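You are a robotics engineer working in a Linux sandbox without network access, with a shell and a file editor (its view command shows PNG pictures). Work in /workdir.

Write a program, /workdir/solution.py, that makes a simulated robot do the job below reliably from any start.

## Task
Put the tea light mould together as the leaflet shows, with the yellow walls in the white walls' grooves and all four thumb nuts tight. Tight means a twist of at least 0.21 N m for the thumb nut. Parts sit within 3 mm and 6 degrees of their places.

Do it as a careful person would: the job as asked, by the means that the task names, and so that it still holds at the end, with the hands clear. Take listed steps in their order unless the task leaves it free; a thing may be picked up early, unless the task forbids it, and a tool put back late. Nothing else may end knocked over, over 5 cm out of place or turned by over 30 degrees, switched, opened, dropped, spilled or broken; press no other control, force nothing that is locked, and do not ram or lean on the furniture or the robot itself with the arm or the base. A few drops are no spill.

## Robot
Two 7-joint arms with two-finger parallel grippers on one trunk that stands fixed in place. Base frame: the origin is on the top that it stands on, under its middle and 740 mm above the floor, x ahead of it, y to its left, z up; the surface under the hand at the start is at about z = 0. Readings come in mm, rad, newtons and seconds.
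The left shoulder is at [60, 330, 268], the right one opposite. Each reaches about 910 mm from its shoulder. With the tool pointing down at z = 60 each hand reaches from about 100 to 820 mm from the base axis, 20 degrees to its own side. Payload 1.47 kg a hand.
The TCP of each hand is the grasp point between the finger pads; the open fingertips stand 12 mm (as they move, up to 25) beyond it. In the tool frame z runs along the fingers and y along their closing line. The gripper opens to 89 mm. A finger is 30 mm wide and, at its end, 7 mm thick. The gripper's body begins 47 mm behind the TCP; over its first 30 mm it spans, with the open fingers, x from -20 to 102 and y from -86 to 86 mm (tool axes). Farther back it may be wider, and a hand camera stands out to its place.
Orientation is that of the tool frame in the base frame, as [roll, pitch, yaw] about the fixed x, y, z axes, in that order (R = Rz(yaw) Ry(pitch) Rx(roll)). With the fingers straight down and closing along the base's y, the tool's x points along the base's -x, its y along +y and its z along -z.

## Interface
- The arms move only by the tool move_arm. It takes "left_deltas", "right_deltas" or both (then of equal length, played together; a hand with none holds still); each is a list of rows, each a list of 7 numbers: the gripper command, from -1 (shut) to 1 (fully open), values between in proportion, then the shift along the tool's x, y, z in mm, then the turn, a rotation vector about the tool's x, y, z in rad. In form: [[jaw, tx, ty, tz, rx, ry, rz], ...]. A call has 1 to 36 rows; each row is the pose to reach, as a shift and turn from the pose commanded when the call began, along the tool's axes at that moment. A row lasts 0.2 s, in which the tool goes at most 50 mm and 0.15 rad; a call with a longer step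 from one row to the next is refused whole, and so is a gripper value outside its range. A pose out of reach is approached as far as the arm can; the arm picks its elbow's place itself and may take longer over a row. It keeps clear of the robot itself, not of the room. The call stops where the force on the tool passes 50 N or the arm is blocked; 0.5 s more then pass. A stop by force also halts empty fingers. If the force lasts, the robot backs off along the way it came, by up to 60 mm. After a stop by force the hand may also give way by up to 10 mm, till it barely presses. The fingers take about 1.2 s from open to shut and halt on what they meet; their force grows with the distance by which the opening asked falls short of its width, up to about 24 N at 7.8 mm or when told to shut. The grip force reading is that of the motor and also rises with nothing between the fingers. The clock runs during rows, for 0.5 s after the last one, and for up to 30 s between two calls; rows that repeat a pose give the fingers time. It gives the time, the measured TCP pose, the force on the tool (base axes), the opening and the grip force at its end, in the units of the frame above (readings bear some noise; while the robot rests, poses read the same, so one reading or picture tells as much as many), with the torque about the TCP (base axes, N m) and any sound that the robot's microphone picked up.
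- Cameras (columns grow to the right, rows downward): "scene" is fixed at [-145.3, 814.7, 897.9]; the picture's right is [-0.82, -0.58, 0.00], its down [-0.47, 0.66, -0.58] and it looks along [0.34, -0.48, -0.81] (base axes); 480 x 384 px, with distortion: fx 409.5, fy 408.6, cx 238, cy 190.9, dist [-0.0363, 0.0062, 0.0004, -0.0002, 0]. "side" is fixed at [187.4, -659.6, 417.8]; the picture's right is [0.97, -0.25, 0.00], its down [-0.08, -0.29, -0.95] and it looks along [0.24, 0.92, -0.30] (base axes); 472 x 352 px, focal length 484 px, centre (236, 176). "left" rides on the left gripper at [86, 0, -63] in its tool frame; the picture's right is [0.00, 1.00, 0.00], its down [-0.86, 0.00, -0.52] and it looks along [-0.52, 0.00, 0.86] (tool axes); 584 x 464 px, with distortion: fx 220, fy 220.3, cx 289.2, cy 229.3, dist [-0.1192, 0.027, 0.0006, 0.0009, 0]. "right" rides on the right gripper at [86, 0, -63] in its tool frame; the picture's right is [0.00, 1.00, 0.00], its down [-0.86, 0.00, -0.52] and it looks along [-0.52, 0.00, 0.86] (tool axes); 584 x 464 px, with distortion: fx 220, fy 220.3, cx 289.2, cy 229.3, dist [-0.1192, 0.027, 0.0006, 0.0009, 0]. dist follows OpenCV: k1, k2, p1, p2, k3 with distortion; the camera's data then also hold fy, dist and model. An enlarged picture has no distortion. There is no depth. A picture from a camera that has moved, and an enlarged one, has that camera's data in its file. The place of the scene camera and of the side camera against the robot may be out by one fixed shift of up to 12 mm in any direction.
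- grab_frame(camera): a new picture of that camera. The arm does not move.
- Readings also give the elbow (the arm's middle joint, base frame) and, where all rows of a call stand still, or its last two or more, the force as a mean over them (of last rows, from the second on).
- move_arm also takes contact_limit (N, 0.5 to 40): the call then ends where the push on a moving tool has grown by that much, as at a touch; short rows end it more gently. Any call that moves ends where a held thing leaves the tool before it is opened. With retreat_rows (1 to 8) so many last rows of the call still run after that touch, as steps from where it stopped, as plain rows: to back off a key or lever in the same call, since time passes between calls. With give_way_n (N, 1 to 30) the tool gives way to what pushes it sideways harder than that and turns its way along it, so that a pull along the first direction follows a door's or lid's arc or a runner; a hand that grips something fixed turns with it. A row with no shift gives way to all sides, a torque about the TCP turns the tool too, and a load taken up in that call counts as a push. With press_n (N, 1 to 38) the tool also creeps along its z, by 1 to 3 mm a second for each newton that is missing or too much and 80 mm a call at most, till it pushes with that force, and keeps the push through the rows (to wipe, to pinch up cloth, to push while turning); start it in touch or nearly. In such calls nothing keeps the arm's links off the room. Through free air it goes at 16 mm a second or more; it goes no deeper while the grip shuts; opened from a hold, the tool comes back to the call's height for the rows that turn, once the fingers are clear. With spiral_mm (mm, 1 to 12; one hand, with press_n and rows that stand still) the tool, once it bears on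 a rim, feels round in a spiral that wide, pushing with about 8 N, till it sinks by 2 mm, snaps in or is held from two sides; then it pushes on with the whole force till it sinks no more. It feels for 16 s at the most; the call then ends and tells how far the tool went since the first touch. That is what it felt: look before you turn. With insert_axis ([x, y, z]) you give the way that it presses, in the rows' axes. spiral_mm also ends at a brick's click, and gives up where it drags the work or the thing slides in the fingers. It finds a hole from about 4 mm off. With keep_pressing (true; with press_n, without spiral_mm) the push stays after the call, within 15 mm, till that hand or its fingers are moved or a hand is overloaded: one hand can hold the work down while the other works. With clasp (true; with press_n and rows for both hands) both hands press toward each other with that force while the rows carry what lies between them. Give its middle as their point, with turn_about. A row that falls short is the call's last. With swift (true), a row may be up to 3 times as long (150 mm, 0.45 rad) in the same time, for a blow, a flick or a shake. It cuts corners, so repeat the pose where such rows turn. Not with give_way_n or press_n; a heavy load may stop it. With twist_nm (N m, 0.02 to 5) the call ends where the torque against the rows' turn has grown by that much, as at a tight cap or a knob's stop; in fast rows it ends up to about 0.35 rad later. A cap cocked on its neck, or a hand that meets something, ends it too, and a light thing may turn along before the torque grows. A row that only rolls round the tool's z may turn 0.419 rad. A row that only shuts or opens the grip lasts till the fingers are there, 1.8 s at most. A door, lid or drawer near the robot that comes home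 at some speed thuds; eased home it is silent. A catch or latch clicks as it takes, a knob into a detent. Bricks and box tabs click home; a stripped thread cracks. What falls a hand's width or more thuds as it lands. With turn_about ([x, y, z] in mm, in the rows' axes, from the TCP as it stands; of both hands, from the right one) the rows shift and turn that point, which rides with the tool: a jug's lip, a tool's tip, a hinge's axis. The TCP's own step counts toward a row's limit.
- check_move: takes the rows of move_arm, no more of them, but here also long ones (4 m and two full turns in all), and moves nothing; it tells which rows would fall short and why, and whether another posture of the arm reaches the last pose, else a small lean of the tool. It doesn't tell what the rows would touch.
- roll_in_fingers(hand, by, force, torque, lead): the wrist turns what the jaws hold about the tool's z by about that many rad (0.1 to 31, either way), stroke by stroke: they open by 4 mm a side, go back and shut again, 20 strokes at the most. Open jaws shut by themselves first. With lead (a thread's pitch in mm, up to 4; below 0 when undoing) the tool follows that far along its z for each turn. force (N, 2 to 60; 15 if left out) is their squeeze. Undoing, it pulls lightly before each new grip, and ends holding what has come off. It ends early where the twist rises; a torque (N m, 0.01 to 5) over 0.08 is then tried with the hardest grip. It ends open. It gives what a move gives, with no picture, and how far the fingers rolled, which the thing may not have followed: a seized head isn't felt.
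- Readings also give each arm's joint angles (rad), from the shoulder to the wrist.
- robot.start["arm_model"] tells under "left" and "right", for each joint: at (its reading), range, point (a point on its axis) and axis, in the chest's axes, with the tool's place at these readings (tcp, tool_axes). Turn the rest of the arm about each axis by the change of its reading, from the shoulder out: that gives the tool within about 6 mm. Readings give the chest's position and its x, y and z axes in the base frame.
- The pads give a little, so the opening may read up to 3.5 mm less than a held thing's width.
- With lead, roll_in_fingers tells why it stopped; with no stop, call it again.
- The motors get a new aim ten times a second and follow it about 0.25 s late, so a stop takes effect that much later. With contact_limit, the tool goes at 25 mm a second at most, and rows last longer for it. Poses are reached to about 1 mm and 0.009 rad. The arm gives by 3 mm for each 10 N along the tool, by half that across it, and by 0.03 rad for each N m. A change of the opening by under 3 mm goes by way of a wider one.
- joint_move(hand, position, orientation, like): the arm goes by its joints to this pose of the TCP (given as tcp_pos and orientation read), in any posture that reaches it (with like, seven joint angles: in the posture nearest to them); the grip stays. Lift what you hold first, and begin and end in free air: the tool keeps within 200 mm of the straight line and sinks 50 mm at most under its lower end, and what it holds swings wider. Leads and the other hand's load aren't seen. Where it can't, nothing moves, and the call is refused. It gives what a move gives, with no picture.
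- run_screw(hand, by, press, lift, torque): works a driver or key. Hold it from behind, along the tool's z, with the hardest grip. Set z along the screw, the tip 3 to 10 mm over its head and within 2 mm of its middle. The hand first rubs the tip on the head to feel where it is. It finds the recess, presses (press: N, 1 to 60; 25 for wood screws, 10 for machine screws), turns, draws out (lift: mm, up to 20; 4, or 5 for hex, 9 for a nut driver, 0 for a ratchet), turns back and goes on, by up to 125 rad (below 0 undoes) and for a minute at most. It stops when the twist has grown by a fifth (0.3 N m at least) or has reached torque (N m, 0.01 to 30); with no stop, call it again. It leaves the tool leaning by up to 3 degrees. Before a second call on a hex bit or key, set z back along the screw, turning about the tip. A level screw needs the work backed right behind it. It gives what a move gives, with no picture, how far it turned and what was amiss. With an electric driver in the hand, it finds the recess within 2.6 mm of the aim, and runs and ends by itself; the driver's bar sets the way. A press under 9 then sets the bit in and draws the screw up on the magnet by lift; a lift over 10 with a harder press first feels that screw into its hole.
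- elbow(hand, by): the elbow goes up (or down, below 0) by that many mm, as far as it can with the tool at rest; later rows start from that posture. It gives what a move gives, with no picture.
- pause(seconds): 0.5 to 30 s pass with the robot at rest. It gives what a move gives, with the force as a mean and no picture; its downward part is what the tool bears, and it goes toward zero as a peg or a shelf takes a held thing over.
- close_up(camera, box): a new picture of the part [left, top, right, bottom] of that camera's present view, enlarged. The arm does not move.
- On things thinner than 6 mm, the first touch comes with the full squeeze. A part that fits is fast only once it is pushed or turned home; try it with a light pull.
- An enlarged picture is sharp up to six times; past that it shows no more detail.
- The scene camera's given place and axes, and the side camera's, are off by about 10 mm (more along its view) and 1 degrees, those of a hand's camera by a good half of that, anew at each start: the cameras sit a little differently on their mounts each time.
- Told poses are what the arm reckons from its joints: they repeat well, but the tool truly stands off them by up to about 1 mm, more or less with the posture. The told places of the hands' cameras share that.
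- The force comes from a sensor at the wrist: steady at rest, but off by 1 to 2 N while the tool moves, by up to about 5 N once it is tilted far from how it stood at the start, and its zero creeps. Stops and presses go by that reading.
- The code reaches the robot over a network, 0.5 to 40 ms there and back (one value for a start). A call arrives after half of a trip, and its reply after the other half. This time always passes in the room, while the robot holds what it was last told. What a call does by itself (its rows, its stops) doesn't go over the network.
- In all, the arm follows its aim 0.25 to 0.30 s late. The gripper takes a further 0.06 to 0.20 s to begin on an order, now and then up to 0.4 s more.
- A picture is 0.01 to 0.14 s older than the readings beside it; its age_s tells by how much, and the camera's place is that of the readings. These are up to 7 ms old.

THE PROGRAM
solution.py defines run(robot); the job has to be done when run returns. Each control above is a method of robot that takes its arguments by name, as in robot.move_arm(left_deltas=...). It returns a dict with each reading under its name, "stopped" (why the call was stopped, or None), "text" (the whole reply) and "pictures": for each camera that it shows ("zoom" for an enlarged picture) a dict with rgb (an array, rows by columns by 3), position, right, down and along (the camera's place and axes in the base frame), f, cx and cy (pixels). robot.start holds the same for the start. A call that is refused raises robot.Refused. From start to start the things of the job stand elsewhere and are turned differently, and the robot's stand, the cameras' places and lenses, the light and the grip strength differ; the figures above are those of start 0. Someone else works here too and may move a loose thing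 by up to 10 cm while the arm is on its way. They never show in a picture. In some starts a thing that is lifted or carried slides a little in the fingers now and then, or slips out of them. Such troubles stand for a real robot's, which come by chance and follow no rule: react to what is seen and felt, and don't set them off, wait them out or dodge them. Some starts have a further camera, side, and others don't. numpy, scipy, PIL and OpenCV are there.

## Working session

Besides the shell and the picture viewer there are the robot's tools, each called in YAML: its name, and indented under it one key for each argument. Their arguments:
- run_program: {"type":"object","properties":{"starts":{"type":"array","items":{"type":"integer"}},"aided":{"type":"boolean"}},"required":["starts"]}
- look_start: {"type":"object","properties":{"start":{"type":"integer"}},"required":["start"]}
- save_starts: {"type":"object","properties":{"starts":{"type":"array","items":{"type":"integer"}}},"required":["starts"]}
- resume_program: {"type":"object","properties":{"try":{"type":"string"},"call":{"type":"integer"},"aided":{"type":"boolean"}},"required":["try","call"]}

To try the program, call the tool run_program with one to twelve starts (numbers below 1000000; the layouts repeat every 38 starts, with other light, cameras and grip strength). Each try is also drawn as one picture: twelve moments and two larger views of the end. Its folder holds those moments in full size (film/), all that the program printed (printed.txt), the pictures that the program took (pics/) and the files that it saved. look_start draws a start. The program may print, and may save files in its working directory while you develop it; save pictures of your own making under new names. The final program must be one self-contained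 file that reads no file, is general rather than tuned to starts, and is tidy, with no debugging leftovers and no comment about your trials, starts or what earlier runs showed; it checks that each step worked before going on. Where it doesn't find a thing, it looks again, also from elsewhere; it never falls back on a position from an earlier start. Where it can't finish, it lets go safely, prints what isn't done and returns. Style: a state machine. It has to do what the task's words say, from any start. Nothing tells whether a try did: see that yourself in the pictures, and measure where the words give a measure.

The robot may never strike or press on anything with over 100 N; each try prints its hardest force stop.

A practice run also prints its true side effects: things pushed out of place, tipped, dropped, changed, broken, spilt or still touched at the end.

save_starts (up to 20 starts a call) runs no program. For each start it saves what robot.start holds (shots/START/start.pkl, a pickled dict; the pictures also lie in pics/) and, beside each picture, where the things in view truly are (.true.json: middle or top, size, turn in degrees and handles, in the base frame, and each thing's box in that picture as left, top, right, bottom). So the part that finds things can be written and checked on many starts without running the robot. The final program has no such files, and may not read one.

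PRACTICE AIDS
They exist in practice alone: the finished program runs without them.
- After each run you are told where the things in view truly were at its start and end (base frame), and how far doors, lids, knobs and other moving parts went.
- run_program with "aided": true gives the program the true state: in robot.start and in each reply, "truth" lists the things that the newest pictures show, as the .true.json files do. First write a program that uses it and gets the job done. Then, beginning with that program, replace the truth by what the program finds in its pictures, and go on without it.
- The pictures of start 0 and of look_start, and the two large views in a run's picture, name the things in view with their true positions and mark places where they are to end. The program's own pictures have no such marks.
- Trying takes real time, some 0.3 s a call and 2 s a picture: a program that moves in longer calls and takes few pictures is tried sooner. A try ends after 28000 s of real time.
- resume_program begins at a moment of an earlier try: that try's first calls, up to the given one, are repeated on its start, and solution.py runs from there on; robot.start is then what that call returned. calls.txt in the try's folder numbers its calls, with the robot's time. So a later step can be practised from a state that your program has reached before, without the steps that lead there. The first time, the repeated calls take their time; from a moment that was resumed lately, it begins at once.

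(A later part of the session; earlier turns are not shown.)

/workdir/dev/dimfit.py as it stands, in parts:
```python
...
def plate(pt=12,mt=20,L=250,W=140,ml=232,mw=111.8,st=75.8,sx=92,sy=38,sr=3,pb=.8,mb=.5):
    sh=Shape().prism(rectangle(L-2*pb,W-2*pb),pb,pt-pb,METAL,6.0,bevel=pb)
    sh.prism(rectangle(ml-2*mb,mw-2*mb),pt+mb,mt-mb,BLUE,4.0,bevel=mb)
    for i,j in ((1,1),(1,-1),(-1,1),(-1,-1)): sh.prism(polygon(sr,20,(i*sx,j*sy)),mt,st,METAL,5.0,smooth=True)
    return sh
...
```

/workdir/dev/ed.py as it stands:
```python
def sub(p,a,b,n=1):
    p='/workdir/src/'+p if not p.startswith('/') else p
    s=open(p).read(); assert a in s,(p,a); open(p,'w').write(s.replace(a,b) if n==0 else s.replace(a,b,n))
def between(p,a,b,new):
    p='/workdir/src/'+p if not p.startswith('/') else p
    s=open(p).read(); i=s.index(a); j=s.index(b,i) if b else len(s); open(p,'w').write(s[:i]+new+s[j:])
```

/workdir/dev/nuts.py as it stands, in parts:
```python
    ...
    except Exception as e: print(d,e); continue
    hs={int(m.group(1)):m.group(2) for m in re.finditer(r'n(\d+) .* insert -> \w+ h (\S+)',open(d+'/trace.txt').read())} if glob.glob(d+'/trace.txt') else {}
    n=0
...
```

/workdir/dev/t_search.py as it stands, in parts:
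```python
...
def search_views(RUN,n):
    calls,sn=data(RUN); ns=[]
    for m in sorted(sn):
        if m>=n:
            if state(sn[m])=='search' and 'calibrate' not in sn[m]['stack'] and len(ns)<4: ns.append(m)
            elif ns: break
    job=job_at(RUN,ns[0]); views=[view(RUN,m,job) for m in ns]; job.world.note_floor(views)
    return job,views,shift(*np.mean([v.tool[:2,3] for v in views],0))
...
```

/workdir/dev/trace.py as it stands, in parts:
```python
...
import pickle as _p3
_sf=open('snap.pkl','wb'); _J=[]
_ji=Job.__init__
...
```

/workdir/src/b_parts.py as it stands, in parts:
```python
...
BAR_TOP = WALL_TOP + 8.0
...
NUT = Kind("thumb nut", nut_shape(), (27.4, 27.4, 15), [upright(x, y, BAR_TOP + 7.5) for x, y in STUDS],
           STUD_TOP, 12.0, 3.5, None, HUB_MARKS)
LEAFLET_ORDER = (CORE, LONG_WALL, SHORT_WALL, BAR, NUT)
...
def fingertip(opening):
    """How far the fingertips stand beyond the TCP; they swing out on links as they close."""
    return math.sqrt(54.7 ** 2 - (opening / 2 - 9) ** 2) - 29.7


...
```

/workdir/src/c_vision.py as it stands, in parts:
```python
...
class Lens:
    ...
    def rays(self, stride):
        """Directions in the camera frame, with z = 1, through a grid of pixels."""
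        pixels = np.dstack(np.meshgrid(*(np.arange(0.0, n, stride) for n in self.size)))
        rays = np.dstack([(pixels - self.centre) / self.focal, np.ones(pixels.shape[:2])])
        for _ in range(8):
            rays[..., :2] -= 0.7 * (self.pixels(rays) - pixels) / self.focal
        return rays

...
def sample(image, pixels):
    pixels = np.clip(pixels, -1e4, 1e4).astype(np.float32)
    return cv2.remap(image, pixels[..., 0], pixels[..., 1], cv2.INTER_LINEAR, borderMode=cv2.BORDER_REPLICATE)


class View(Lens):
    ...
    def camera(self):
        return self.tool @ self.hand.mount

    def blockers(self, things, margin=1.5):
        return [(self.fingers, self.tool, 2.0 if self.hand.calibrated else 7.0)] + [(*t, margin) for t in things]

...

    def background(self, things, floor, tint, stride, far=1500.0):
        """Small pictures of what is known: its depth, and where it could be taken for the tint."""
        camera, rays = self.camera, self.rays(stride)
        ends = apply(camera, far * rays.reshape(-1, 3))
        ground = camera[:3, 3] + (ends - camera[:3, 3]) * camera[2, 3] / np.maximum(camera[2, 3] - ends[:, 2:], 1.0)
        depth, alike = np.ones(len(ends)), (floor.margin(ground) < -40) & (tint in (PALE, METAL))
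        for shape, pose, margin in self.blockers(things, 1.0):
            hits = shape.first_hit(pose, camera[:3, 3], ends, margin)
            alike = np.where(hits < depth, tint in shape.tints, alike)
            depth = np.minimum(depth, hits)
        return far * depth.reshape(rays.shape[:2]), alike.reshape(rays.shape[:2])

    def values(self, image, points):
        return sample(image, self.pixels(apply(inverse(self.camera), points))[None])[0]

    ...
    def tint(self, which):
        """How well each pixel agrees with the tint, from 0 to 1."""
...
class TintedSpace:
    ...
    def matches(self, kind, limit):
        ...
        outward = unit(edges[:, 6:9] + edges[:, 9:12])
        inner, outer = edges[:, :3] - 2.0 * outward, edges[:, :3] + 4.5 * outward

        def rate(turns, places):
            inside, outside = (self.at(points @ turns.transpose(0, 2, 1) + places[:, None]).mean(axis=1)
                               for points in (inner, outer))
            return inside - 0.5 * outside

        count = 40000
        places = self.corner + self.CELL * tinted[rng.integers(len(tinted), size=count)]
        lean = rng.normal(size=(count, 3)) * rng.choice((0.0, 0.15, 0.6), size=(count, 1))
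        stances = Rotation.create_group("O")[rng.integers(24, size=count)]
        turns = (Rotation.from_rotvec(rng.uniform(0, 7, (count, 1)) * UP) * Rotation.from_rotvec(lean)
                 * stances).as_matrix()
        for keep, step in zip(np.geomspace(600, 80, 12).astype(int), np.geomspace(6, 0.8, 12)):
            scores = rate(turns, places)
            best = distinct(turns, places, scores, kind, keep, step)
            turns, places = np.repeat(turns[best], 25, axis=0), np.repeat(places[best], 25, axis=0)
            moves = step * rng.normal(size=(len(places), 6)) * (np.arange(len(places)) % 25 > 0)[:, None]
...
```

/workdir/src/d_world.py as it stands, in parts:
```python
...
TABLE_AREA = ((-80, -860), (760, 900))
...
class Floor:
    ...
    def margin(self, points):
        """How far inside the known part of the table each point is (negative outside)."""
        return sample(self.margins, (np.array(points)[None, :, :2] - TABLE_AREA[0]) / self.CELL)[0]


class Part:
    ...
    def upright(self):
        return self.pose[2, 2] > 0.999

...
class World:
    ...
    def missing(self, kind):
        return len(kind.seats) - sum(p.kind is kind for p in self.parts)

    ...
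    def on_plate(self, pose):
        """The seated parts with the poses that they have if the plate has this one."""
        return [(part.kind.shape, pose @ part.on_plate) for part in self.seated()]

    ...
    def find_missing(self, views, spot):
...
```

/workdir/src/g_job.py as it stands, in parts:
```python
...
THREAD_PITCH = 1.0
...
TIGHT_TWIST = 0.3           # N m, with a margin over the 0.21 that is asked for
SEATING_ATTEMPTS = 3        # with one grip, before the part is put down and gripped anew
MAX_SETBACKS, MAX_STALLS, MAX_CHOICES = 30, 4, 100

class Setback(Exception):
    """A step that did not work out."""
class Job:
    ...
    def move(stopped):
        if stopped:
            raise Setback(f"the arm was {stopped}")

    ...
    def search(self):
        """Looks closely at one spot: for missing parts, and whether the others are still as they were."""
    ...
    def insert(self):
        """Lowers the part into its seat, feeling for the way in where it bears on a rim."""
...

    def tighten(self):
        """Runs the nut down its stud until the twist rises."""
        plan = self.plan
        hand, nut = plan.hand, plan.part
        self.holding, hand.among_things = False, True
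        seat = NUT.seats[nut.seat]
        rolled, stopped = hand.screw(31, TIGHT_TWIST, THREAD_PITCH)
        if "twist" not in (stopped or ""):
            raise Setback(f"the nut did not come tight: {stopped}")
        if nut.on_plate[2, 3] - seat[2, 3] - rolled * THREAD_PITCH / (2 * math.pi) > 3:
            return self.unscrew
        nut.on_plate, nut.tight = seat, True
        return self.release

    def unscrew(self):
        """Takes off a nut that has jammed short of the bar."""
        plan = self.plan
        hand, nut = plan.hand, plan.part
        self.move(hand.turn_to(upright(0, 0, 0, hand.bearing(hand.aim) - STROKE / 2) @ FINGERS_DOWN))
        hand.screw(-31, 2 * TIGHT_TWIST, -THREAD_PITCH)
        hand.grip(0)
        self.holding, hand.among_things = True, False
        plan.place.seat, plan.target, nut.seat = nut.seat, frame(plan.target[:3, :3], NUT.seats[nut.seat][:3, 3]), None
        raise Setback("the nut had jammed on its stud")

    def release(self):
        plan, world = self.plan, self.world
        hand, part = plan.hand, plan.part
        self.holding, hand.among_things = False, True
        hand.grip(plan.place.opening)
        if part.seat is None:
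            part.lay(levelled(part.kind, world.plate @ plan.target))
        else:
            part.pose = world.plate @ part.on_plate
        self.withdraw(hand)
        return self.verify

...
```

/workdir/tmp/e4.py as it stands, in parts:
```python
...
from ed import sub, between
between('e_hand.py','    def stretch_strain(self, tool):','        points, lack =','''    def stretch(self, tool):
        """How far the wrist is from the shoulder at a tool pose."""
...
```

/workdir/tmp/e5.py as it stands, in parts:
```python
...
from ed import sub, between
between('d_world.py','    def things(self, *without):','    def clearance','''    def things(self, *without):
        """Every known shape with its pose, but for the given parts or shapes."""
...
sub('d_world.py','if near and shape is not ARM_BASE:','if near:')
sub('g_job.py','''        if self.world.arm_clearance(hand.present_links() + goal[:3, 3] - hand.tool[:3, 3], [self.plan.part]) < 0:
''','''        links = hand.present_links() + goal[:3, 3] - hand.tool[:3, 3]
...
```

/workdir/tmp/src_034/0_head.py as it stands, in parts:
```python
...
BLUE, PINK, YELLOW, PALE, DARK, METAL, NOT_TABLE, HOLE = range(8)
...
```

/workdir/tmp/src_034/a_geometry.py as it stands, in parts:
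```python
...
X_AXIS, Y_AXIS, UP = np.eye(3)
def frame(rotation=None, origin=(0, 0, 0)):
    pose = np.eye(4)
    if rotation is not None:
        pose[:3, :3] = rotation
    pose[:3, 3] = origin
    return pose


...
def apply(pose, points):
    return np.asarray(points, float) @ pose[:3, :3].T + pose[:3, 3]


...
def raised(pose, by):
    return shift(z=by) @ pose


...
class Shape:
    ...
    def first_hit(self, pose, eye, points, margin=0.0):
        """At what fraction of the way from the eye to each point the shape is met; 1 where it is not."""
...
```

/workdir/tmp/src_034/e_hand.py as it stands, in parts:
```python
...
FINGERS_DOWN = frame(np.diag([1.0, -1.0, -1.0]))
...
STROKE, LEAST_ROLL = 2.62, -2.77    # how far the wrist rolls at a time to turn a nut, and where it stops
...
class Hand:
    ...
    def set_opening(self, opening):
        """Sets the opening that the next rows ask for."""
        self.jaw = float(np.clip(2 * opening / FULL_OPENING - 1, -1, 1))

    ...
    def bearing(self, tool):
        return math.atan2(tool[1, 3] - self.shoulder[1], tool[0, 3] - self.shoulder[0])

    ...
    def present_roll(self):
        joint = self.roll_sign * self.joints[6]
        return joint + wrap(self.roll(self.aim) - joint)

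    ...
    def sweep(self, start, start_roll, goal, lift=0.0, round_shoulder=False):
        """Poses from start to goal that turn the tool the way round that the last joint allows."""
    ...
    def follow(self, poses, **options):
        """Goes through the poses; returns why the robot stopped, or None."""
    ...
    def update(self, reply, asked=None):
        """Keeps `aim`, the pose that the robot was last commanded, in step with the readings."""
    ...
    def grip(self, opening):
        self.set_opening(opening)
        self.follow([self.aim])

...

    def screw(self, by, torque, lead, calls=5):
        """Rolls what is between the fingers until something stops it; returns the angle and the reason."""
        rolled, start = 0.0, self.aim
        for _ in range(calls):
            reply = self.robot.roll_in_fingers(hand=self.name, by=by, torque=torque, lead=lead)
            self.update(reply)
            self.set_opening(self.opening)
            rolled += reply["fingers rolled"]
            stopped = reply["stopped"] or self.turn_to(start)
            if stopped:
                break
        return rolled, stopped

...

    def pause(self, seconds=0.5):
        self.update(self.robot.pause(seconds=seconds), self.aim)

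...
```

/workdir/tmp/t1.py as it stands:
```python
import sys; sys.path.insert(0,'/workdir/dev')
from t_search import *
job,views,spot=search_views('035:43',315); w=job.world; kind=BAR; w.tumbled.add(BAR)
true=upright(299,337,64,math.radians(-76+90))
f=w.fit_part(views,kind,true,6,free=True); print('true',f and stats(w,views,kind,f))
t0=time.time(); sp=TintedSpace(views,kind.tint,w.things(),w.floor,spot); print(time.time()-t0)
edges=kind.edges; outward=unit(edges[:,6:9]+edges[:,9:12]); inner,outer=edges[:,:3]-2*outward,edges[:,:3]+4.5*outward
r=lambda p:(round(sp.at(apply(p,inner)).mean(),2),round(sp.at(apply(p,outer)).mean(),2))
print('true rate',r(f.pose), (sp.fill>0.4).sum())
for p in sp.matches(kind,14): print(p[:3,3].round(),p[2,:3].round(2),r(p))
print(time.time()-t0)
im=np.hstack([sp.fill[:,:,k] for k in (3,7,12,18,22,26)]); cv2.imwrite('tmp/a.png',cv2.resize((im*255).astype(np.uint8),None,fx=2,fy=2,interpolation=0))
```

```bash
cd /workdir; python3 - <<'E'
import sys; sys.path.insert(0,'dev')
from ed import *
sub('d_world.py','''        return sample(self.margins, (np.array(points)[None, :, :2] - TABLE_AREA[0]) / self.CELL)[0]
''','''        cells = (np.array(points)[..., :2] - TABLE_AREA[0]) / self.CELL
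        return sample(self.margins, cells.reshape(-1, *cells.shape[-2:])).reshape(cells.shape[:-1])
''')
between('c_vision.py','    def background','    def values','''    def background(self, things, floor, tint, stride, far=1500.0):
        """Small pictures of what is known: its depth, and where it could be taken for the tint."""
        eye, ends = self.camera[:3, 3], far * self.rays(stride) @ self.camera[:3, :3].T + self.camera[:3, 3]
        ground = eye + (ends - eye) * eye[2] / np.maximum(eye[2] - ends[..., 2:], 1.0)
        depth, alike = np.ones(ends.shape[:2]), (floor.margin(ground) < -40) & (tint in (PALE, METAL))
        for shape, pose, margin in self.blockers(things, 1.0):
            hits = shape.first_hit(pose, eye, ends.reshape(-1, 3), margin).reshape(depth.shape)
            alike = np.where(hits < depth, tint in shape.tints, alike)
            depth = np.minimum(depth, hits)
        return far * depth, alike

''')
E
grep -n "^def apply" -A3 src/a_geometry.py; python3 tmp/t1.py; python3 dev/t_search.py 035:43:315 035:43:348:BAR | grep any
```

```text
38:def apply(pose, points):
39-    return np.asarray(points, float) @ pose[:3, :3].T + pose[:3, 3]
40-
41-
true [298. 337.  64.] up[0. 0. 1.] sup 0.93 sc 0.65 n 459 merit 14.0 bot 60.3 clear -0.2 1.00/0.8 1.00/0.8 1.00/0.8 0.99/0.8
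1.7958731651306152
true rate (np.float64(0.64), np.float64(0.2)) 81487
[294. 345.  78.] [0.03 0.99 0.16] (np.float64(0.53), np.float64(0.18))
[517. 359. 123.] [-0.02 -0.03 -1.  ] (np.float64(0.55), np.float64(0.16))
[529. 340.  30.] [ 0.01  1.   -0.02] (np.float64(0.56), np.float64(0.18))
[517. 365. 120.] [ 0.04  0.24 -0.97] (np.float64(0.55), np.float64(0.18))
[530. 322.  29.] [0.   1.   0.05] (np.float64(0.56), np.float64(0.18))
[518. 239.  44.] [-0.01 -0.32 -0.95] (np.float64(0.56), np.float64(0.15))
[530. 419.  34.] [-0.04 -1.    0.02] (np.float64(0.56), np.float64(0.19))
[531. 384.  30.] [ 0.05  0.99 -0.09] (np.float64(0.55), np.float64(0.18))
[531. 408.  31.] [ 0.08  0.99 -0.09] (np.float64(0.56), np.float64(0.19))
[517. 310. 120.] [0.11 0.03 0.99] (np.float64(0.55), np.float64(0.22))
[530. 270.  28.] [-0.02  1.   -0.06] (np.float64(0.56), np.float64(0.18))
[533. 335.  27.] [ 0.09  0.99 -0.07] (np.float64(0.41), np.float64(0.21))
4.1650917530059814
  any      [299. 337.  64.] up[-0.  0. -1.] sup 0.86 sc 0.54 n 296 merit 10.1 bot 60.5 clear -0.4 1.00/0.5 0.99/0.7 0.80/0.1 0.94/0.7
```

```bash
cd /workdir; python3 - <<'E'
import sys; sys.path.insert(0,'dev')
from ed import *
sub('c_vision.py','''        count = 40000
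        places = self.corner + self.CELL * tinted[rng.integers(len(tinted), size=count)]
''','''        count, odds = 40000, self.fill[tuple(tinted.T)] ** 7
        places = self.corner + self.CELL * rng.choice(tinted, count, p=odds / odds.sum())
''')
sub('c_vision.py',"eye, ends = self.camera[:3, 3], far * self.rays(stride) @ self.camera[:3, :3].T + self.camera[:3, 3]","eye, ends = self.camera[:3, 3], apply(self.camera, far * self.rays(stride))")
E
python3 tmp/t1.py
cat > dev/t_reg.py <<'E'
"""t_reg.py SRC out : what every recorded search with a missing part would adopt"""
import sys,time,glob,re,os
sys.path.insert(0,'/workdir/dev')
import glob as G
_g=G.glob; G.glob=lambda p:_g(p.replace('/workdir/src',sys.argv[1]))
from t_search import *
out=open(sys.argv[2],'w')
for d in sorted(glob.glob('/workdir/runs/0*/snap.pkl')):
    r,s=re.search(r'(\d+)_start(\d+)',d).groups()
    if len(sys.argv)>3 and r not in sys.argv[3:] or r in('033','034'): continue
    prev=None; seen=0
    for l in open(d.replace('snap.pkl','trace.txt')):
        m=re.match(r'n(\d+) .* search -> ',l)
        if not m: continue
        try:
            job,views,spot=search_views(r+':'+s,int(m.group(1))+1); w=job.world
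            miss=[k for k in LEAFLET_ORDER if w.missing(k)]
            if not miss or len(views)<2: continue
            seen+=1
            if seen>5: break
            w.tumbled=set(miss); n=len(w.parts); t0=time.process_time()
            w.find_missing(views,spot)
            print(r,s,m.group(1),[k.name for k in miss],[f"{p.kind.name}{p.seat} {p.pose[:3,3].round()} {p.pose[2,:3].round(1)}" for p in w.parts[n:]],f'{time.process_time()-t0:.0f}s',file=out,flush=True)
        except Exception as e: print(r,s,m.group(1),'ERR',repr(e)[:80],file=out,flush=True)
E
cp -r src tmp/src_new; (OMP_NUM_THREADS=1 python3 dev/t_reg.py /workdir/tmp/src_034 tmp/reg_old.txt >tmp/e1 2>&1 &) ; (OMP_NUM_THREADS=1 python3 dev/t_reg.py /workdir/tmp/src_new tmp/reg_new.txt >tmp/e2 2>&1 &); sleep 45; cat tmp/e1 tmp/e2 tmp/reg_old.txt tmp/reg_new.txt
```

```text
true [298. 337.  64.] up[0. 0. 1.] sup 0.93 sc 0.65 n 459 merit 14.0 bot 60.3 clear -0.2 1.00/0.8 1.00/0.8 1.00/0.8 0.99/0.8
1.9528145790100098
true rate (np.float64(0.64), np.float64(0.2)) 81487
[300. 337.  66.] [ 0.01  0.17 -0.98] (np.float64(0.66), np.float64(0.23))
[530. 233.  28.] [-0.01  1.    0.07] (np.float64(0.56), np.float64(0.17))
[532. 422.  27.] [-0.03  1.   -0.02] (np.float64(0.56), np.float64(0.17))
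[532. 227.  25.] [ 0.02  1.   -0.02] (np.float64(0.56), np.float64(0.17))
[517. 342. 122.] [-0.01 -0.01 -1.  ] (np.float64(0.55), np.float64(0.17))
[515. 348. 123.] [ 0.    0.09 -1.  ] (np.float64(0.56), np.float64(0.18))
[530. 417.  31.] [-0.07  1.    0.03] (np.float64(0.56), np.float64(0.19))
[531. 348.  28.] [-0.03 -1.    0.02] (np.float64(0.56), np.float64(0.18))
4.264739513397217
014 1 36 ['thumb nut'] ['thumb nutNone [ 386. -228.    8.] [0. 0. 1.]'] 5s
014 1 194 ['long wall'] [] 4s
014 1 211 ['long wall'] [] 5s
014 15 162 ['short wall'] ['short wallNone [528. 392.  20.] [0. 0. 1.]'] 3s
014 15 350 ['thumb nut'] ['thumb nutNone [ 447. -110.    8.] [-0. -0.  1.]'] 4s
014 15 369 ['thumb nut'] ['thumb nutNone [ 447. -110.    7.] [0. 0. 1.]'] 5s
014 15 480 ['thumb nut'] ['thumb nutNone [ 441. -176.    8.] [0. 0. 1.]'] 4s
014 15 497 ['thumb nut'] ['thumb nutNone [ 441. -176.    8.] [0. 0. 1.]'] 4s
014 22 36 ['thumb nut'] ['thumb nutNone [ 144. -379.    7.] [-0.  0.  1.]'] 4s
014 1 36 ['thumb nut'] ['thumb nutNone [ 386. -228.    8.] [0. 0. 1.]'] 5s
014 1 194 ['long wall'] [] 5s
014 1 211 ['long wall'] [] 7s
014 15 162 ['short wall'] ['short wallNone [528. 392.  20.] [-0.  0.  1.]'] 4s
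014 15 350 ['thumb nut'] ['thumb nutNone [ 447. -110.    8.] [-0. -0.  1.]'] 5s
014 15 369 ['thumb nut'] ['thumb nutNone [ 447. -110.    7.] [0. 0. 1.]'] 6s
014 15 480 ['thumb nut'] ['thumb nutNone [ 441. -176.    8.] [ 0. -0.  1.]'] 6s
```

```bash
cd /workdir; cat src/f_plan.py
```

```text
# ----------------------------------------------------------------------------
# Planning: which hand, which hold, which seat, and by which way
# ----------------------------------------------------------------------------

CARRY_HEIGHT = 105.0        # of a carried part's underside: over the studs and nuts
HOVER = 95.0                # how far back from a hold the hand looks before it goes in
LEANS = (0.0, 0.25, -0.25, 0.5, -0.5, 0.75)
LEAN_RANGE = (-0.56, 1.6)   # farther back, the camera would meet the table
TWELFTHS = np.arange(24) * math.pi / 12
PAD_CORNERS = np.array([(x, 0, z) for x in (-15, 15) for z in (0, -36)])
PAD = np.array([(x, 0, z) for x in np.arange(-14.25, 15, 1.5) for z in np.arange(-0.75, -36, -1.5)])
PAD_CELL = 1.5 ** 2


class Hold:
    """A way to hold a part: the tool's pose in the part's frame, and the width between the fingers."""

    def __init__(self, tool, width, price):
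        self.tool, self.width, self.price = tool, width, price

    @property
    def fingertips(self):
        return self.tool @ shift(z=fingertip(self.width))


@functools.lru_cache(maxsize=None)
def seating_holds(kind):
    """The holds from which a part can go to its seat, the plainest first."""
    offsets = (0.0, 30.0, -30.0) if kind is LONG_WALL else (0.0,)
    sides = (0.0, math.pi) if kind is LONG_WALL else (0.0,)
    holds = []
    for lean, offset, side in itertools.product(LEANS[:1] if kind is NUT else LEANS, offsets, sides):
        height = kind.tip_height - kind.height / 2 + 8.0 * abs(math.sin(lean))
        tool = tool_pose(offset, 0, height, 0.0, lean) @ shift(7.0 * np.sign(lean), 0, -fingertip(kind.width))
        holds.append(Hold(turned(UP, side) @ tool, kind.width, 7 * abs(lean) ** 0.5 + abs(offset) / 8))
    return sorted(holds, key=lambda hold: hold.price)


def headroom(hand, hover):
    """How much higher the hand has to stop at first, so that its elbow is free to swing."""
    return 120.0 * (hand.stretch(hover) < FOLDED + 15)


def stand_offs(hand, tool):
    """The poses from which a tool pose is approached: a slanting hand or a folded arm first stops higher up."""
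    hover = tool @ shift(z=-HOVER)
    rise = 80 * slant(tool) if slant(tool) > 0.55 else headroom(hand, hover)
    return [raised(hover, rise), hover] if rise else [hover]


def slant_price(tool):
    """What the attitude of a tool pose counts against a hold; infinite if it is out of the question."""
    lean, side = math.atan2(tool[2, 0], -tool[2, 2]), abs(tool[2, 1])
    return 2 * lean ** 2 + 12 * side if LEAN_RANGE[0] < lean < LEAN_RANGE[1] and side < 0.6 else math.inf


def stance(kind, up):
    """The pose of a part that rests on the table with that direction of its own upward."""
    pose = tilted(np.eye(4), np.array(up), UP)
    return raised(pose, -kind.shape.bottom(pose))


@functools.lru_cache(maxsize=None)
def onward_holds(kind, up):
    """The best hold of each sort with which a part in that stance is turned further toward standing right."""
    best = {}
    for hold, next_up in turning_holds(kind, stance(kind, up), (0,), (0,)):
        level = abs(hold.tool[:3, 1] @ up) < 0.01
        if level and kind.regrips(next_up) < kind.regrips(up):
            best.setdefault((*hold.tool[:3, 1].round(2), *next_up.round(2)), hold)
    return list(best.values())[:8]


def turning_holds(kind, pose, offsets=(0, 1, -1, 2, -2, 3, -3), lifts=(0, 6, 14)):
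    """Holds for a part as it lies, each with the direction in the part that is to be up when it is set down."""
    lying_up, holds = pose[2, :3], []
    askew = angle_between(pose, levelled(kind, pose)) > 0.3
    bases = [turned(UP, turn) for turn in (TWELFTHS if kind.round else TWELFTHS[::6])]
    bases += [turned(X_AXIS, turn) for turn in (math.pi / 2, -math.pi / 2)]
    for basis, axis, sign in itertools.product(bases, (0, 2), (1, -1)):
        closing, up = basis[:3, 1], sign * basis[:3, axis]
        width, along = kind.size[np.abs(closing).argmax()], unit(np.cross(closing, lying_up))
        if width > FULL_OPENING - 8 or kind.regrips(up) > kind.regrips(lying_up) + askew:
            continue
        set_down = stance(kind, up)
        for angle in np.arange(48) * math.pi / 24:
            attitude = basis @ turned(Y_AXIS, angle)
            price = slant_price(pose @ attitude) + slant_price(set_down @ attitude) + 25 * kind.regrips(up)
            for offset, lift in itertools.product(offsets, lifts) if price < math.inf else ():
                tips = shift(*offset * kind.length / 8 * along + lift * lying_up) @ attitude @ shift(z=10)
                for way, margin in ((lying_up, 1.4), (up, -0.5 if kind is NUT else 1.6)):
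                    lack = (kind.shape.corners @ way).min() + margin - (apply(tips, PAD_CORNERS) @ way).min()
                    tips = shift(*max(lack, 0) * way) @ tips
                area = PAD_CELL * np.sum(kind.shape.depth(np.eye(4), apply(tips, PAD + (0, width / 2 - 0.6, 0))) < 0)
                if area > 25:
                    extra = 5 * kind.length / area + 1.5 * abs(offset) + lift / 6
                    holds.append((Hold(tips @ shift(z=-fingertip(width)), width, price + extra), up))
    return sorted(holds, key=lambda pair: pair[0].price)


class Station:
    """A tool pose at which a part is taken or left, with the opening of the fingers there."""

    def __init__(self, tool, opening, cost, seat=None):
        self.tool, self.opening, self.cost, self.seat = tool, opening, cost, seat


class Plan:
    def __init__(self, hand, part, hold, pick, place, plate):
        self.hand, self.part, self.width, self.pick = hand, part, hold.width, pick
        self.on_part = inverse(part.pose) @ pick.tool       # the tool in the frame of the lying part
        self.in_hand = inverse(hold.tool)                   # the held part in the tool's frame
        self.cost = (hold.price + pick.cost + place.cost + gap(pick.tool, place.tool) / 1000
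                     + 0.1 * abs(hand.roll(pick.tool) - hand.roll(place.tool)) + 3 * (not hand.calibrated))
        self.way_out = np.zeros(3)      # the shift before the part is lifted
        self.attempts = 0
        self.touched = False    # whether the fingers have come near the part
        self.aim_at(place, plate)

    def aim_at(self, place, plate):
        self.place = place
        self.target = inverse(plate) @ place.tool @ self.in_hand    # where the part goes, in the plate's frame

    @property
    def load(self):
        return self.part, self.in_hand

    def over(self, tool):
        """The tool pose raised so that the held part is at carrying height."""
        return raised(tool, max(CARRY_HEIGHT - self.part.kind.shape.bottom(tool @ self.in_hand), 0.0))

    def lifting(self, tool):
        clear = shift(*self.way_out) @ tool
        return [clear, self.over(clear)]

    def arrival(self, tool):
        """Where the hand comes to when it brings the part to a tool pose."""
        return raised(self.over(tool), headroom(self.hand, self.over(tool)))


class Planner:
    def __init__(self, world, hands):
        self.world, self.hands = world, hands
        self.spurned = []       # tool poses at which something went wrong

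    # --- ways ---

    def room(self, hand, tool, opening, load=None, enough=16.0):
        """The clearances of the arm, and of the gripper with its load: (part, pose in the tool's frame)."""
        movers, held = [(gripper(round(opening)), tool)], []
        if load is not None:
            movers.append((load[0].kind.shape, tool @ load[1]))
            held.append(load[0])
        return np.array([self.world.arm_clearance(hand.links(tool), held, enough),
                         self.world.clearance(movers, held, enough)])

    def ways(self, hand, start, start_roll, goal, opening, load=None):
        """Lists of poses from start to goal that stay in reach and clear of everything known."""
        at_ends = np.minimum(*(self.room(hand, pose, opening, load) for pose in (start, goal))) - (6.0, 1.0)
        limit = max(hand.stretch_strain(start), hand.stretch_strain(goal)) + 3
        untried = list(itertools.product((0.0, 70.0, 170.0, 260.0), (False, True)))
        for needed in (at_ends, np.minimum(at_ends, 7.0)):
            for style in list(untried):
                poses = hand.sweep(start, start_roll, goal, *style)
                halfway = [between(a, b, 0.5) for a, b in zip(poses, poses[1:])]
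                if all(hand.stretch_strain(pose) <= limit and all(self.room(hand, pose, opening, load) >= needed)
                       for pose in poses + halfway):
                    untried.remove(style)
                    yield poses

    def ways_out(self, plan):
        """Shifts to make before the part is lifted straight up: none, unless something overhangs it."""
        def movers(way):
            stops = [way / 2] * int(way.any()) + [way + by * UP for by in (10, 25, 40)]
            return [(shape, shift(*stop) @ plan.pick.tool @ place) for stop in stops
                    for shape, place in ((gripper(round(plan.width)), np.eye(4)), (plan.part.kind.shape, plan.in_hand))]

        ways = [np.zeros(3), 3 * UP - HOVER * plan.pick.tool[:3, 2]]
        if any(separation(*mover, *thing, 4.0) < 4 for mover in movers(ways[0]) for thing in self.world.scenery):
            ways += [way for far in (15, 35, 60) for way in ring(far, 3)]
            ways.sort(key=lambda way: -self.world.clearance(movers(way), [plan.part], 4.0))
        return ways[:1] + [way for way in ways[1:3] if self.world.clearance(movers(way), [plan.part], 1.0) > 0]

    def rehearse(self, plan):
        """The station of the plan that the arm cannot get to, or None if it can go through all of it."""
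        hand, pick, place = plan.hand, plan.pick.tool, plan.place.tool
        if hand.stretch_strain(pick) and abs(hand.opening - plan.pick.opening) > 1:
            hand.grip(plan.pick.opening)        # the robot checks a move with the fingers as they stand
        first, *lower = stand_offs(hand, pick)
        picking = thinned(hand.sweep(hand.aim, hand.present_roll(), first, round_shoulder=True), 11) + lower + [pick]
        if plan.part.seat is not None:
            return None if hand.can_follow(picking) else plan.pick
        for way in self.ways_out(plan):
            plan.way_out = way
            if hand.can_follow(picking + plan.lifting(pick)):
                break
        else:
            return plan.pick
        picking += plan.lifting(pick)
        over = plan.arrival(place)
        across = next(self.ways(hand, picking[-1], hand.roll(picking[-1]), over, plan.width, plan.load), None)
        placing = [place] + stand_offs(hand, place)[:1]
        return None if across and hand.can_follow(picking + thinned(across, 16) + placing) else plan.place

    def viewpoints(self, hand, spot, roll, heights):
        """A few tool poses at that roll from which the camera has a plate-sized spot in sight, the best first."""
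        away = spot[:2, 3] - hand.shoulder[:2]
        bearing, distance = math.atan2(away[1], away[0]), np.linalg.norm(away)
        rim = apply(spot, ring(1.0, MAT_TOP, 12) * (125, 70, 1))
        aside, options = upright(0, 0, 0, bearing + roll)[:2, 1] * 55, []
        for back, lean, height in itertools.product((0, 60, -60, 130, -130, 220, -220), (0.0, 0.35, -0.35), heights):
            tool = tool_pose(*hand.shoulder[:2] + unit(away) * (distance - back) + aside, height, bearing + roll, lean)
            camera, fingers = tool @ hand.mount, gripper(round(hand.opening), False)
            seen = hand.lens.shows(apply(inverse(camera), rim), 15) & ~fingers.hides(tool, camera[:3, 3], rim, 3)
            safe = height >= 300 or self.world.floor.margin([tool[:3, 3], camera[:3, 3]]).min() > 0
            safe = safe and hand.strain(tool) < 4 and all(self.room(hand, tool, hand.opening, None, 25) >= 24)
            if safe and seen.mean() > 0.5:
                price = hand.strain(tool) + abs(back) / 100 + 2 * abs(lean) + height / 25 - 6 * seen.mean()
                options.append((price, tool))
        return [tool for _, tool in sorted(options, key=lambda option: option[0])[:3]]

    # --- stations ---

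    @staticmethod
    def effort(hand, tool):
        """What it takes of the arm to come to a tool pose and to rise from it."""
        strain = max(map(hand.strain, [tool, raised(tool, 90)] + stand_offs(hand, tool)))
        return strain + (0.15 + 0.8 * slant(tool) ** 4) * abs(hand.roll(tool))

    def station(self, hand, part, tool, width, seat=None, placing=False):
        """The station at a tool pose, or None if the arm does not reach it or the gripper does not fit."""
        ways_out = [tool @ shift(z=-HOVER)] + [raised(tool, 70)] * placing
        stops = [tool] + ways_out + stand_offs(hand, tool)[:-1]
        cost = self.effort(hand, tool)
        if cost == math.inf or gripper(round(width)).bottom(tool) < 0.5:
            return None
        cost += 4 * sum(gap(tool, bad) < 25 and angle_between(tool, bad) < 0.4 for bad in self.spurned)
        poses = stops + [between(tool, way_out, 0.3) for way_out in ways_out]
        stations = []
        for play, price in ((16, 0.0), (10, 1.0), (6, 3.0), (3.5, 8.0)):
            opening = min(width + play, FULL_OPENING)
            room = self.world.clearance([(gripper(round(opening)), pose) for pose in poses], [part], 8.0)
            if room > 0.7:
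                stations.append(Station(tool, opening, cost + price + (8.0 - room) ** 2 / 10, seat))
            if room > 5 or room < -7:
                break
        if not stations:
            return None
        station = min(stations, key=lambda s: s.cost)
        room = self.world.arm_clearance(np.vstack([hand.links(pose) for pose in stops[:2]]), [part], 40.0)
        station.cost += (40.0 - room) ** 2 / 250
        if part.kind is NUT and (seat is not None or part.seat is not None):
            station.cost += (15.0 - self.room_to_turn(hand, tool)) / 3
        return station if room > 5 else None

    def room_to_turn(self, hand, tool):
        """The gripper's clearance from the robot and the scenery while it tightens a nut from that pose."""
        first = min(0.0, hand.roll(tool) - STROKE - LEAST_ROLL)
        movers = [(gripper(42), tool @ turned(UP, first + turn)) for turn in np.linspace(0, STROKE, 6)]
        return self.world.clearance(movers, [PLATE, *self.world.parts], 15.0)

    def picks(self, hand, part, hold, turns):
        """The stations at which a part can be taken; those from which it is hard to see cost more."""
        stations = [self.station(hand, part, part.pose @ turned(UP, turn) @ hold.tool, hold.width) for turn in turns]
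        stations = [s for s in stations if s]
        for station in stations if part.seat is None else ():
            eyes = [(station.tool @ shift(z=-back) @ hand.mount)[:3, 3] for back in (0, HOVER)]
            station.cost += 12 * max(0.0, max(self.world.hidden_share(part, eye) for eye in eyes) - 0.2)
        return stations

    def seat_places(self, hand, part, hold):
        kind, stations = part.kind, []
        for seat, turn in itertools.product(self.world.open_seats(kind), kind.turns):
            tool = self.world.plate @ kind.seats[seat] @ turned(UP, turn) @ hold.tool
            stations.append(self.station(hand, part, tool, hold.width, seat, True))
        return [s for s in stations if s]

    def free_spots(self, part, count=6):
        """Open places on the table where the hands work well, with their price; the best, well apart."""
        grid = np.array(list(itertools.product(range(180, 520, 20), range(-260, 660, 20), [10.0])))
        room = np.min([shape.depth(pose, grid) for shape, pose in self.world.things(part)]
                      + [self.world.floor.margin(grid) - 20], axis=0)
        wanted = max(part.kind.length / 2 + 40, 110)
        prices = np.maximum(wanted - room, 0) / 12 + np.linalg.norm(grid - part.pose[:3, 3], axis=1) / 800
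        for hand in self.hands:
            near_plate = gap(shift(*hand.shoulder), self.world.plate) < 500
            prices += [min(hand.stretch_strain(tool_pose(x, y, 30, 0)), 1.0 + 3 * near_plate) for x, y, _ in grid]
        spots = []
        for i in np.argsort(prices):
            if room[i] > 30 and len(spots) < count and all(math.dist(grid[i, :2], s[1:]) > 70 for s in spots):
                spots.append((prices[i], *grid[i, :2]))
        return spots

    def table_places(self, hand, part, hold, up, spots, count=5):
        """The best stations that leave the part on the table with that direction of its own upward."""
        kind, resting = part.kind, stance(part.kind, up)
        resting = raised(resting, max(0.0, 1.6 - apply(resting @ hold.fingertips, PAD_CORNERS)[:, 2].min()))
        stations = []
        for (price, x, y), turn in itertools.product(spots, TWELFTHS[::2]):
            pose = upright(x, y, 0, turn) @ resting
            room = min(self.world.clearance([(kind.shape, pose)], [part], 35.0),
                       self.world.floor.margin(apply(pose, kind.shape.corners)).min() - 20)
            station = room > 10 and self.station(hand, part, pose @ hold.tool, hold.width, placing=True)
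            if station:
                station.cost += price + (35 - room) / 8
                stations.append(station)
        stations.sort(key=lambda s: s.cost)
        if kind.regrips(up):
            del stations[6 * count:]
            for station in stations:
                pose = station.tool @ inverse(hold.tool)
                onward = [self.station(each, part, pose @ other.tool, other.width)
                          for other in onward_holds(kind, tuple(up.round(6))) for each in self.hands]
                station.cost += min((s.cost for s in onward if s), default=20.0)
        return sorted(stations, key=lambda s: s.cost)[:count]

    # --- plans ---

    def combine(self, hand, part, hold, picks, places):
        return [Plan(hand, part, hold, pick, place, self.world.plate) for pick in picks for place in places]

    def direct_plans(self, part):
        """Plans that take an upright part straight to a seat."""
        plans = []
        for hold, hand in itertools.product(seating_holds(part.kind) if part.upright else (), self.hands):
            if len(plans) > 3 and hold.price + 3 * (not hand.calibrated) > min(plan.cost for plan in plans) + 1:
                continue
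            picks = self.picks(hand, part, hold, part.kind.turns)
            plans += self.combine(hand, part, hold, picks, self.seat_places(hand, part, hold) if picks else [])
        return plans

    def shunt_plans(self, part, batch=50):
        """Batches of plans that set the part down in a better place or a better way up, to be gripped anew."""
        if part.kind.round and abs(part.pose[2, 2]) < 0.999:
            part.pose = part.pose @ turned(UP, math.atan2(part.pose[2, 1], part.pose[2, 0]))
        options = [(self.effort(hand, part.pose @ hold.tool), hand, hold, up)
                   for hold, up in turning_holds(part.kind, part.pose) for hand in self.hands]
        plans, spots, settled = [], self.free_spots(part), set()
        for effort, hand, hold, up in sorted(options, key=lambda option: option[0] + option[2].price):
            attitude = (hand, *up.round(2), *hold.tool[:3, :3].round(2).flat)
            picks = effort < math.inf and attitude not in settled and self.picks(hand, part, hold, [0.0])
            if picks and separation(gripper(round(hold.width + 5)), hold.tool, part.kind.shape, np.eye(4), 2.0) > 0.5:
                places = self.table_places(hand, part, hold, up, spots)
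                plans += self.combine(hand, part, hold, picks, places)
                if places and picks[0].cost < effort + 2:
                    settled.add(attitude)
            if len(plans) > batch:
                yield plans
                plans = []
        yield plans

    def tightening_plans(self, nut):
        hold = seating_holds(NUT)[0]
        return [Plan(hand, nut, hold, pick, pick, self.world.plate)
                for hand in self.hands for pick in self.picks(hand, nut, hold, NUT.turns)]

    def places_for_load(self, plan, to_seat):
        """Where the part that is in the hand can go, the best first."""
        hand, part, hold = plan.hand, plan.part, Hold(inverse(plan.in_hand), plan.width, 0.0)
        places = self.seat_places(hand, part, hold) if to_seat else []
        spots = self.free_spots(part)
        ups = [sign * axis for axis in np.eye(3) for sign in (1, -1)]
        for up in sorted(ups, key=part.kind.regrips):
            if not places and slant_price(stance(part.kind, up) @ hold.tool) < math.inf:
                places = self.table_places(hand, part, hold, up, spots, 12)
        return sorted(places, key=lambda s: s.cost + 0.1 * abs(hand.roll(s.tool) - hand.present_roll()))


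def thinned(poses, count):
    return [poses[int(i)] for i in np.linspace(len(poses) - 1, 0, min(count, len(poses)), endpoint=False)[::-1]]
```

```bash
cd /workdir; python3 - <<'E'
import sys; sys.path.insert(0,'dev')
from ed import *
between('e_hand.py','    def screw','    def pause','''    def screw(self, by, torque, lead):
        """Rolls what is between the fingers; returns the angle, and the reason if something stopped it."""
        reply = self.robot.roll_in_fingers(hand=self.name, by=by, torque=torque, lead=lead)
        self.update(reply)
        self.set_opening(self.opening)
        return reply["fingers rolled"], reply["stopped"]

    def turn_to(self, attitude, rise=0.0):
        """Turns the tool on the spot, the way round that the last joint allows."""
        goal = frame(attitude[:3, :3], self.aim[:3, 3] + rise * UP)
        return self.follow(self.sweep(self.aim, self.present_roll(), goal) + [goal])

''')
between('g_job.py','    def tighten','    def release','''    def tighten(self):
        """Runs the nut down its stud until the twist rises, and rises again at once with a fresh grip."""
        hand, nut = self.plan.hand, self.plan.part
        self.holding, hand.among_things = False, True
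        seat, attitude = NUT.seats[nut.seat], hand.aim
        for regrips in range(MAX_ROLLS):
            rolled, stopped = hand.screw(31, TIGHT_TWIST, THREAD_PITCH)
            left = max(nut.on_plate[2, 3] - seat[2, 3] - rolled * THREAD_PITCH / (2 * math.pi), 0.0)
            nut.on_plate = raised(seat, left)
            if stopped and "twist" not in stopped:
                raise Setback(f"the nut did not come tight: {stopped}")
            if stopped and regrips and rolled < 1.2:
                nut.tight = left < 2.5
                nut.on_plate = seat if nut.tight else nut.on_plate
                return self.release if nut.tight else self.unscrew
            height = self.world.plate[2, 3] + BAR_TOP + left + TIPS_OVER_BAR + fingertip(NUT.width)
            self.move(hand.turn_to(attitude, height - hand.aim[2, 3]))
        raise Setback("the nut turns without coming tight")

    def unscrew(self):
        """Takes off a nut that has jammed short of the bar."""
        plan = self.plan
        hand, nut = plan.hand, plan.part
        attitude = upright(0, 0, 0, hand.bearing(hand.aim) - STROKE / 2) @ FINGERS_DOWN
        for _ in range(MAX_ROLLS):
            self.move(hand.turn_to(attitude))
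            if hand.screw(-31, 2 * TIGHT_TWIST, -THREAD_PITCH)[1]:
                break
        hand.grip(0)
        self.holding, hand.among_things = True, False
        plan.place.seat, plan.target, nut.seat = nut.seat, frame(plan.target[:3, :3], NUT.seats[nut.seat][:3, 3]), None
        raise Setback("the nut had jammed on its stud")

''')
sub('g_job.py','''SEATING_ATTEMPTS = 3 ''','''TIPS_OVER_BAR = 5.5         # while a nut is tightened; tips that rub on the bar would feign a twist
SEATING_ATTEMPTS = 3 ''')
sub('g_job.py','MAX_SETBACKS, MAX_STALLS, MAX_CHOICES = 30, 4, 100','MAX_SETBACKS, MAX_STALLS, MAX_CHOICES, MAX_ROLLS = 30, 4, 100, 7')
E
sed -n 1,200p src/e_hand.py; wc -l tmp/reg_*.txt
```

```text
# ----------------------------------------------------------------------------
# An arm with its gripper and camera
# ----------------------------------------------------------------------------

FINGERS_DOWN = frame(np.diag([1.0, -1.0, -1.0]))
ROW_SHIFT, ROW_TURN, MAX_ROWS = 46.0, 0.138, 36
UPPER_ARM, FOREARM, ELBOW_OFFSET, WRIST_OFFSET, WRIST_BACK = 297.7, 351.2, 77.5, 76.0, 247.0
LINK_RADIUS = 56.0
OWN_BASE = 230.0, (205, 150, 120, 120)      # its height; how far off it wrist, body, TCP and camera work freely
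OTHER_BASE = 340.0, (222, 170, 145, 145)
FOLDED = 135.0              # a stretch below which the elbow has to be swung aside
USUAL_POSTURE = [0.0, 0.0, 0.0, 1.9, 0.0, 1.5, 0.0]
STROKE, LEAST_ROLL = 2.62, -2.77    # how far the wrist rolls at a time to turn a nut, and where it stops


def tool_pose(x, y, z, yaw, lean=0.0):
    """Fingers down with the camera toward `yaw`; a positive lean swings them toward the camera."""
    return upright(x, y, z, yaw) @ FINGERS_DOWN @ nudge((0, 0, 0, 0, lean, 0))


def heading(tool):
    """The yaw of a tool pose, taken from its closing line."""
    return math.atan2(tool[0, 1], -tool[1, 1])


def slant(tool):
    """The sine of the angle between the fingers and the vertical."""
    return math.hypot(*tool[:2, 2])


def between(a, b, part):
    step = inverse(a) @ b
    return a @ nudge(np.r_[step[:3, 3], turn_of(step)] * part)


def eased(count):
    """Fractions of a way for about that many rows, with half steps at both ends."""
    steps = np.r_[0.5, np.ones(count - 1), 0.5] if count > 1 else np.ones(1)
    return np.cumsum(steps) / steps.sum()


def link_balls(elbow, wrist, hinge):
    """The middles of balls that cover the forearm and the wrist."""
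    return np.vstack([np.linspace(wrist, elbow, 5)[1:], wrist + 48 * hinge, wrist - 48 * hinge])


class Hand:
    def __init__(self, robot, name):
        self.robot, self.name = robot, name
        model, picture = robot.start["arm_model"][name], robot.start["pictures"][name]
        self.model, self.chest = model, shift(*robot.start["chest position"])
        self.shoulder = apply(self.chest, model["point"][0])
        self.side = math.copysign(1, self.shoulder[1])
        self.roll_sign = -math.copysign(1, np.dot(model["axis"][6], np.array(model["tool_axes"])[:, 2]))
        self.read(robot.start)
        self.aim = self.tool
        self.came_by = []       # the ends of the last way travelled, the later first
        self.among_things, self.may_change_posture = False, True
        self.jaw = 2 * self.opening / FULL_OPENING - 1
        self.lens = Lens(picture)
        self.told_mount = inverse(self.tool) @ camera_pose(picture)
        self.mount, self.calibrated = self.told_mount, False
        self.table_colour = View(picture, self).table_colour()

    def read(self, reply):
        turn = Rotation.from_euler("xyz", reply[self.name + "_orientation"]).as_matrix()
        self.tool = frame(turn, reply[self.name + "_tcp_pos"])
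        self.opening = reply[self.name + "_width"]
        self.force = np.array(reply[self.name + "_force"])
        self.elbow = np.array(reply[self.name + "_elbow"])
        self.joints = reply[self.name + "_joint angles"]

    def set_opening(self, opening):
        """Sets the opening that the next rows ask for."""
        self.jaw = float(np.clip(2 * opening / FULL_OPENING - 1, -1, 1))

    # --- reach ---

    def bearing(self, tool):
        return math.atan2(tool[1, 3] - self.shoulder[1], tool[0, 3] - self.shoulder[0])

    def roll(self, tool):
        """The tool's yaw against the arm's bearing: about the angle of the last joint."""
        return wrap(heading(tool) - self.bearing(tool))

    def present_roll(self):
        joint = self.roll_sign * self.joints[6]
        return joint + wrap(self.roll(self.aim) - joint)

    @property
    def wrist_backward(self):
        return self.joints[5] < 0 and self.may_change_posture

    def stretch(self, tool):
        """How far the wrist is from the shoulder at a tool pose."""
        wrist = tool[:3, 3] - WRIST_BACK * tool[:3, 2] - self.shoulder
        along = wrist @ tool[:3, 2]
        return math.hypot(math.sqrt(max(wrist @ wrist - along ** 2, 0.0)) - WRIST_OFFSET, along)

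    def stretch_strain(self, tool):
        """0 where the wrist is easy to place, more near the arm's limits, infinite beyond them."""
        stretch = self.stretch(tool)
        points, lack = apply(tool, [(0, 0, -210), (0, 0, -60), (0, 0, 0), self.mount[:3, 3]]), 0.0
        for side, height, wanted in ((1, *OWN_BASE), (-1, *OTHER_BASE)):
            away = points - (self.shoulder[0], side * self.shoulder[1], height)
            away[:, 2] = np.maximum(away[:, 2], 0)
            lack = max(lack, *(wanted - np.linalg.norm(away, axis=1)))
        if lack > 52 or not 100 < stretch < 643 or abs(self.bearing(tool)) > 2.6:
            return math.inf
        return max(0, stretch - 560) / 12 + max(lack / 3.5, (160 - stretch) / 8)

    def strain(self, tool):
        roll = abs(self.roll(tool))
        return self.stretch_strain(tool) + (max(0, roll - 2.5) * 6 if roll < 3.0 else math.inf)

    def highest_elbow(self, wrist):
        span = np.linalg.norm(wrist - self.shoulder)
        way = (wrist - self.shoulder) / span
        along = min(max((span ** 2 + UPPER_ARM ** 2 - FOREARM ** 2) / (2 * span), -UPPER_ARM), UPPER_ARM)
        return self.shoulder + along * way + math.sqrt(UPPER_ARM ** 2 - along ** 2) * square_to(way, UP)

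    def links(self, tool):
        """Where the forearm and the wrist are expected at a tool pose, with the elbow up."""
        axis = tool[:3, 2]
        wrist = bend = tool[:3, 3] - WRIST_BACK * axis
        for _ in range(2):
            elbow = self.highest_elbow(wrist)
            back = unit(elbow - wrist + ELBOW_OFFSET * square_to(unit(elbow - wrist), elbow - self.shoulder))
            wrist = bend + WRIST_OFFSET * square_to(axis, back)
        balls = link_balls(elbow, wrist, square_to(axis, cross(axis, back)))
        side = unit(cross(UP, bend - self.shoulder))
        if abs(axis @ side) < 0.45 and cross(back, axis) @ side > -0.3:     # the wrist may bend backward here
            balls = np.vstack([balls, link_balls(elbow, bend - WRIST_OFFSET * square_to(axis, UP), side)])
        return balls

    def present_joints(self):
        """A point on each joint's axis, and the axis."""
        pose, points, axes = self.chest, [], []
        for point, axis, change in zip(self.model["point"], self.model["axis"],
                                       np.subtract(self.joints, self.model["at"])):
            points.append(apply(pose, point))
            axes.append(pose[:3, :3] @ axis)
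            pose = pose @ shift(*point) @ turned(np.array(axis), change) @ inverse(shift(*point))
        return points, axes

    def present_links(self):
        points, axes = self.present_joints()
        return link_balls(points[3], points[4], axes[5])

    def sweep(self, start, start_roll, goal, lift=0.0, round_shoulder=False):
        """Poses from start to goal that turn the tool the way round that the last joint allows."""
        ends = [start, goal]
        leans = [upright(0, 0, 0, -heading(t)) @ frame(t[:3, :3]) for t in ends]
        radii = [np.linalg.norm(t[:2, 3] - self.shoulder[:2]) for t in ends]

        def pose_at(part):
            mix = np.array([1 - part, part])
            place = shift(*mix @ [t[:3, 3] for t in ends])
            if round_shoulder:
                bearing = mix @ [self.bearing(t) for t in ends]
                place[:2, 3] = self.shoulder[:2] + mix @ radii * np.array([math.cos(bearing), math.sin(bearing)])
            place[2, 3] += lift * min(1.0, 4 * part, 4 * (1 - part))
            yaw = self.bearing(place) + mix @ (start_roll, self.roll(goal))
            return place @ upright(0, 0, 0, yaw) @ between(*leans, part)

        parts = np.linspace(0, 1, 41)
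        fine = [pose_at(part) for part in parts]
        steps = [inverse(a) @ b for a, b in zip(fine, fine[1:])]
        rows = np.r_[0, np.cumsum([max(np.linalg.norm(s[:3, 3]) / ROW_SHIFT, np.linalg.norm(turn_of(s)) / ROW_TURN,
                                       1e-6) for s in steps])]
        return [pose_at(np.interp(part * rows[-1], rows, parts)) for part in eased(math.ceil(rows[-1]))]

    def rows(self, poses, start=None):
        rows, back, turn = [], inverse(self.aim if start is None else start), np.zeros(3)
        for pose in poses:
            step = back @ pose
            options = [turn_of(step) + k * 2 * math.pi * unit(turn_of(step)) for k in (0, -1, 1)]
            turn = min(options, key=lambda option: np.linalg.norm(option - turn))
            rows.append([self.jaw, *map(float, step[:3, 3]), *map(float, turn)])
        return rows

    def can_follow(self, poses):
        try:
            reply = self.robot.check_move(**{self.name + "_deltas": self.rows(poses)})
        except self.robot.Refused:
            return False
        return "fall short" not in reply["text"]

    # --- motion ---

    def follow(self, poses, **options):
        """Goes through the poses; returns why the robot stopped, or None."""
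        for first in range(0, len(poses), MAX_ROWS):
            leg = poses[first:first + MAX_ROWS]
            reply = self.robot.move_arm(**{self.name + "_deltas": self.rows(leg)}, **options)
            self.update(reply, leg[-1])
            if reply["stopped"]:
                return reply["stopped"]
  15 tmp/reg_new.txt
  18 tmp/reg_old.txt
  33 total
```

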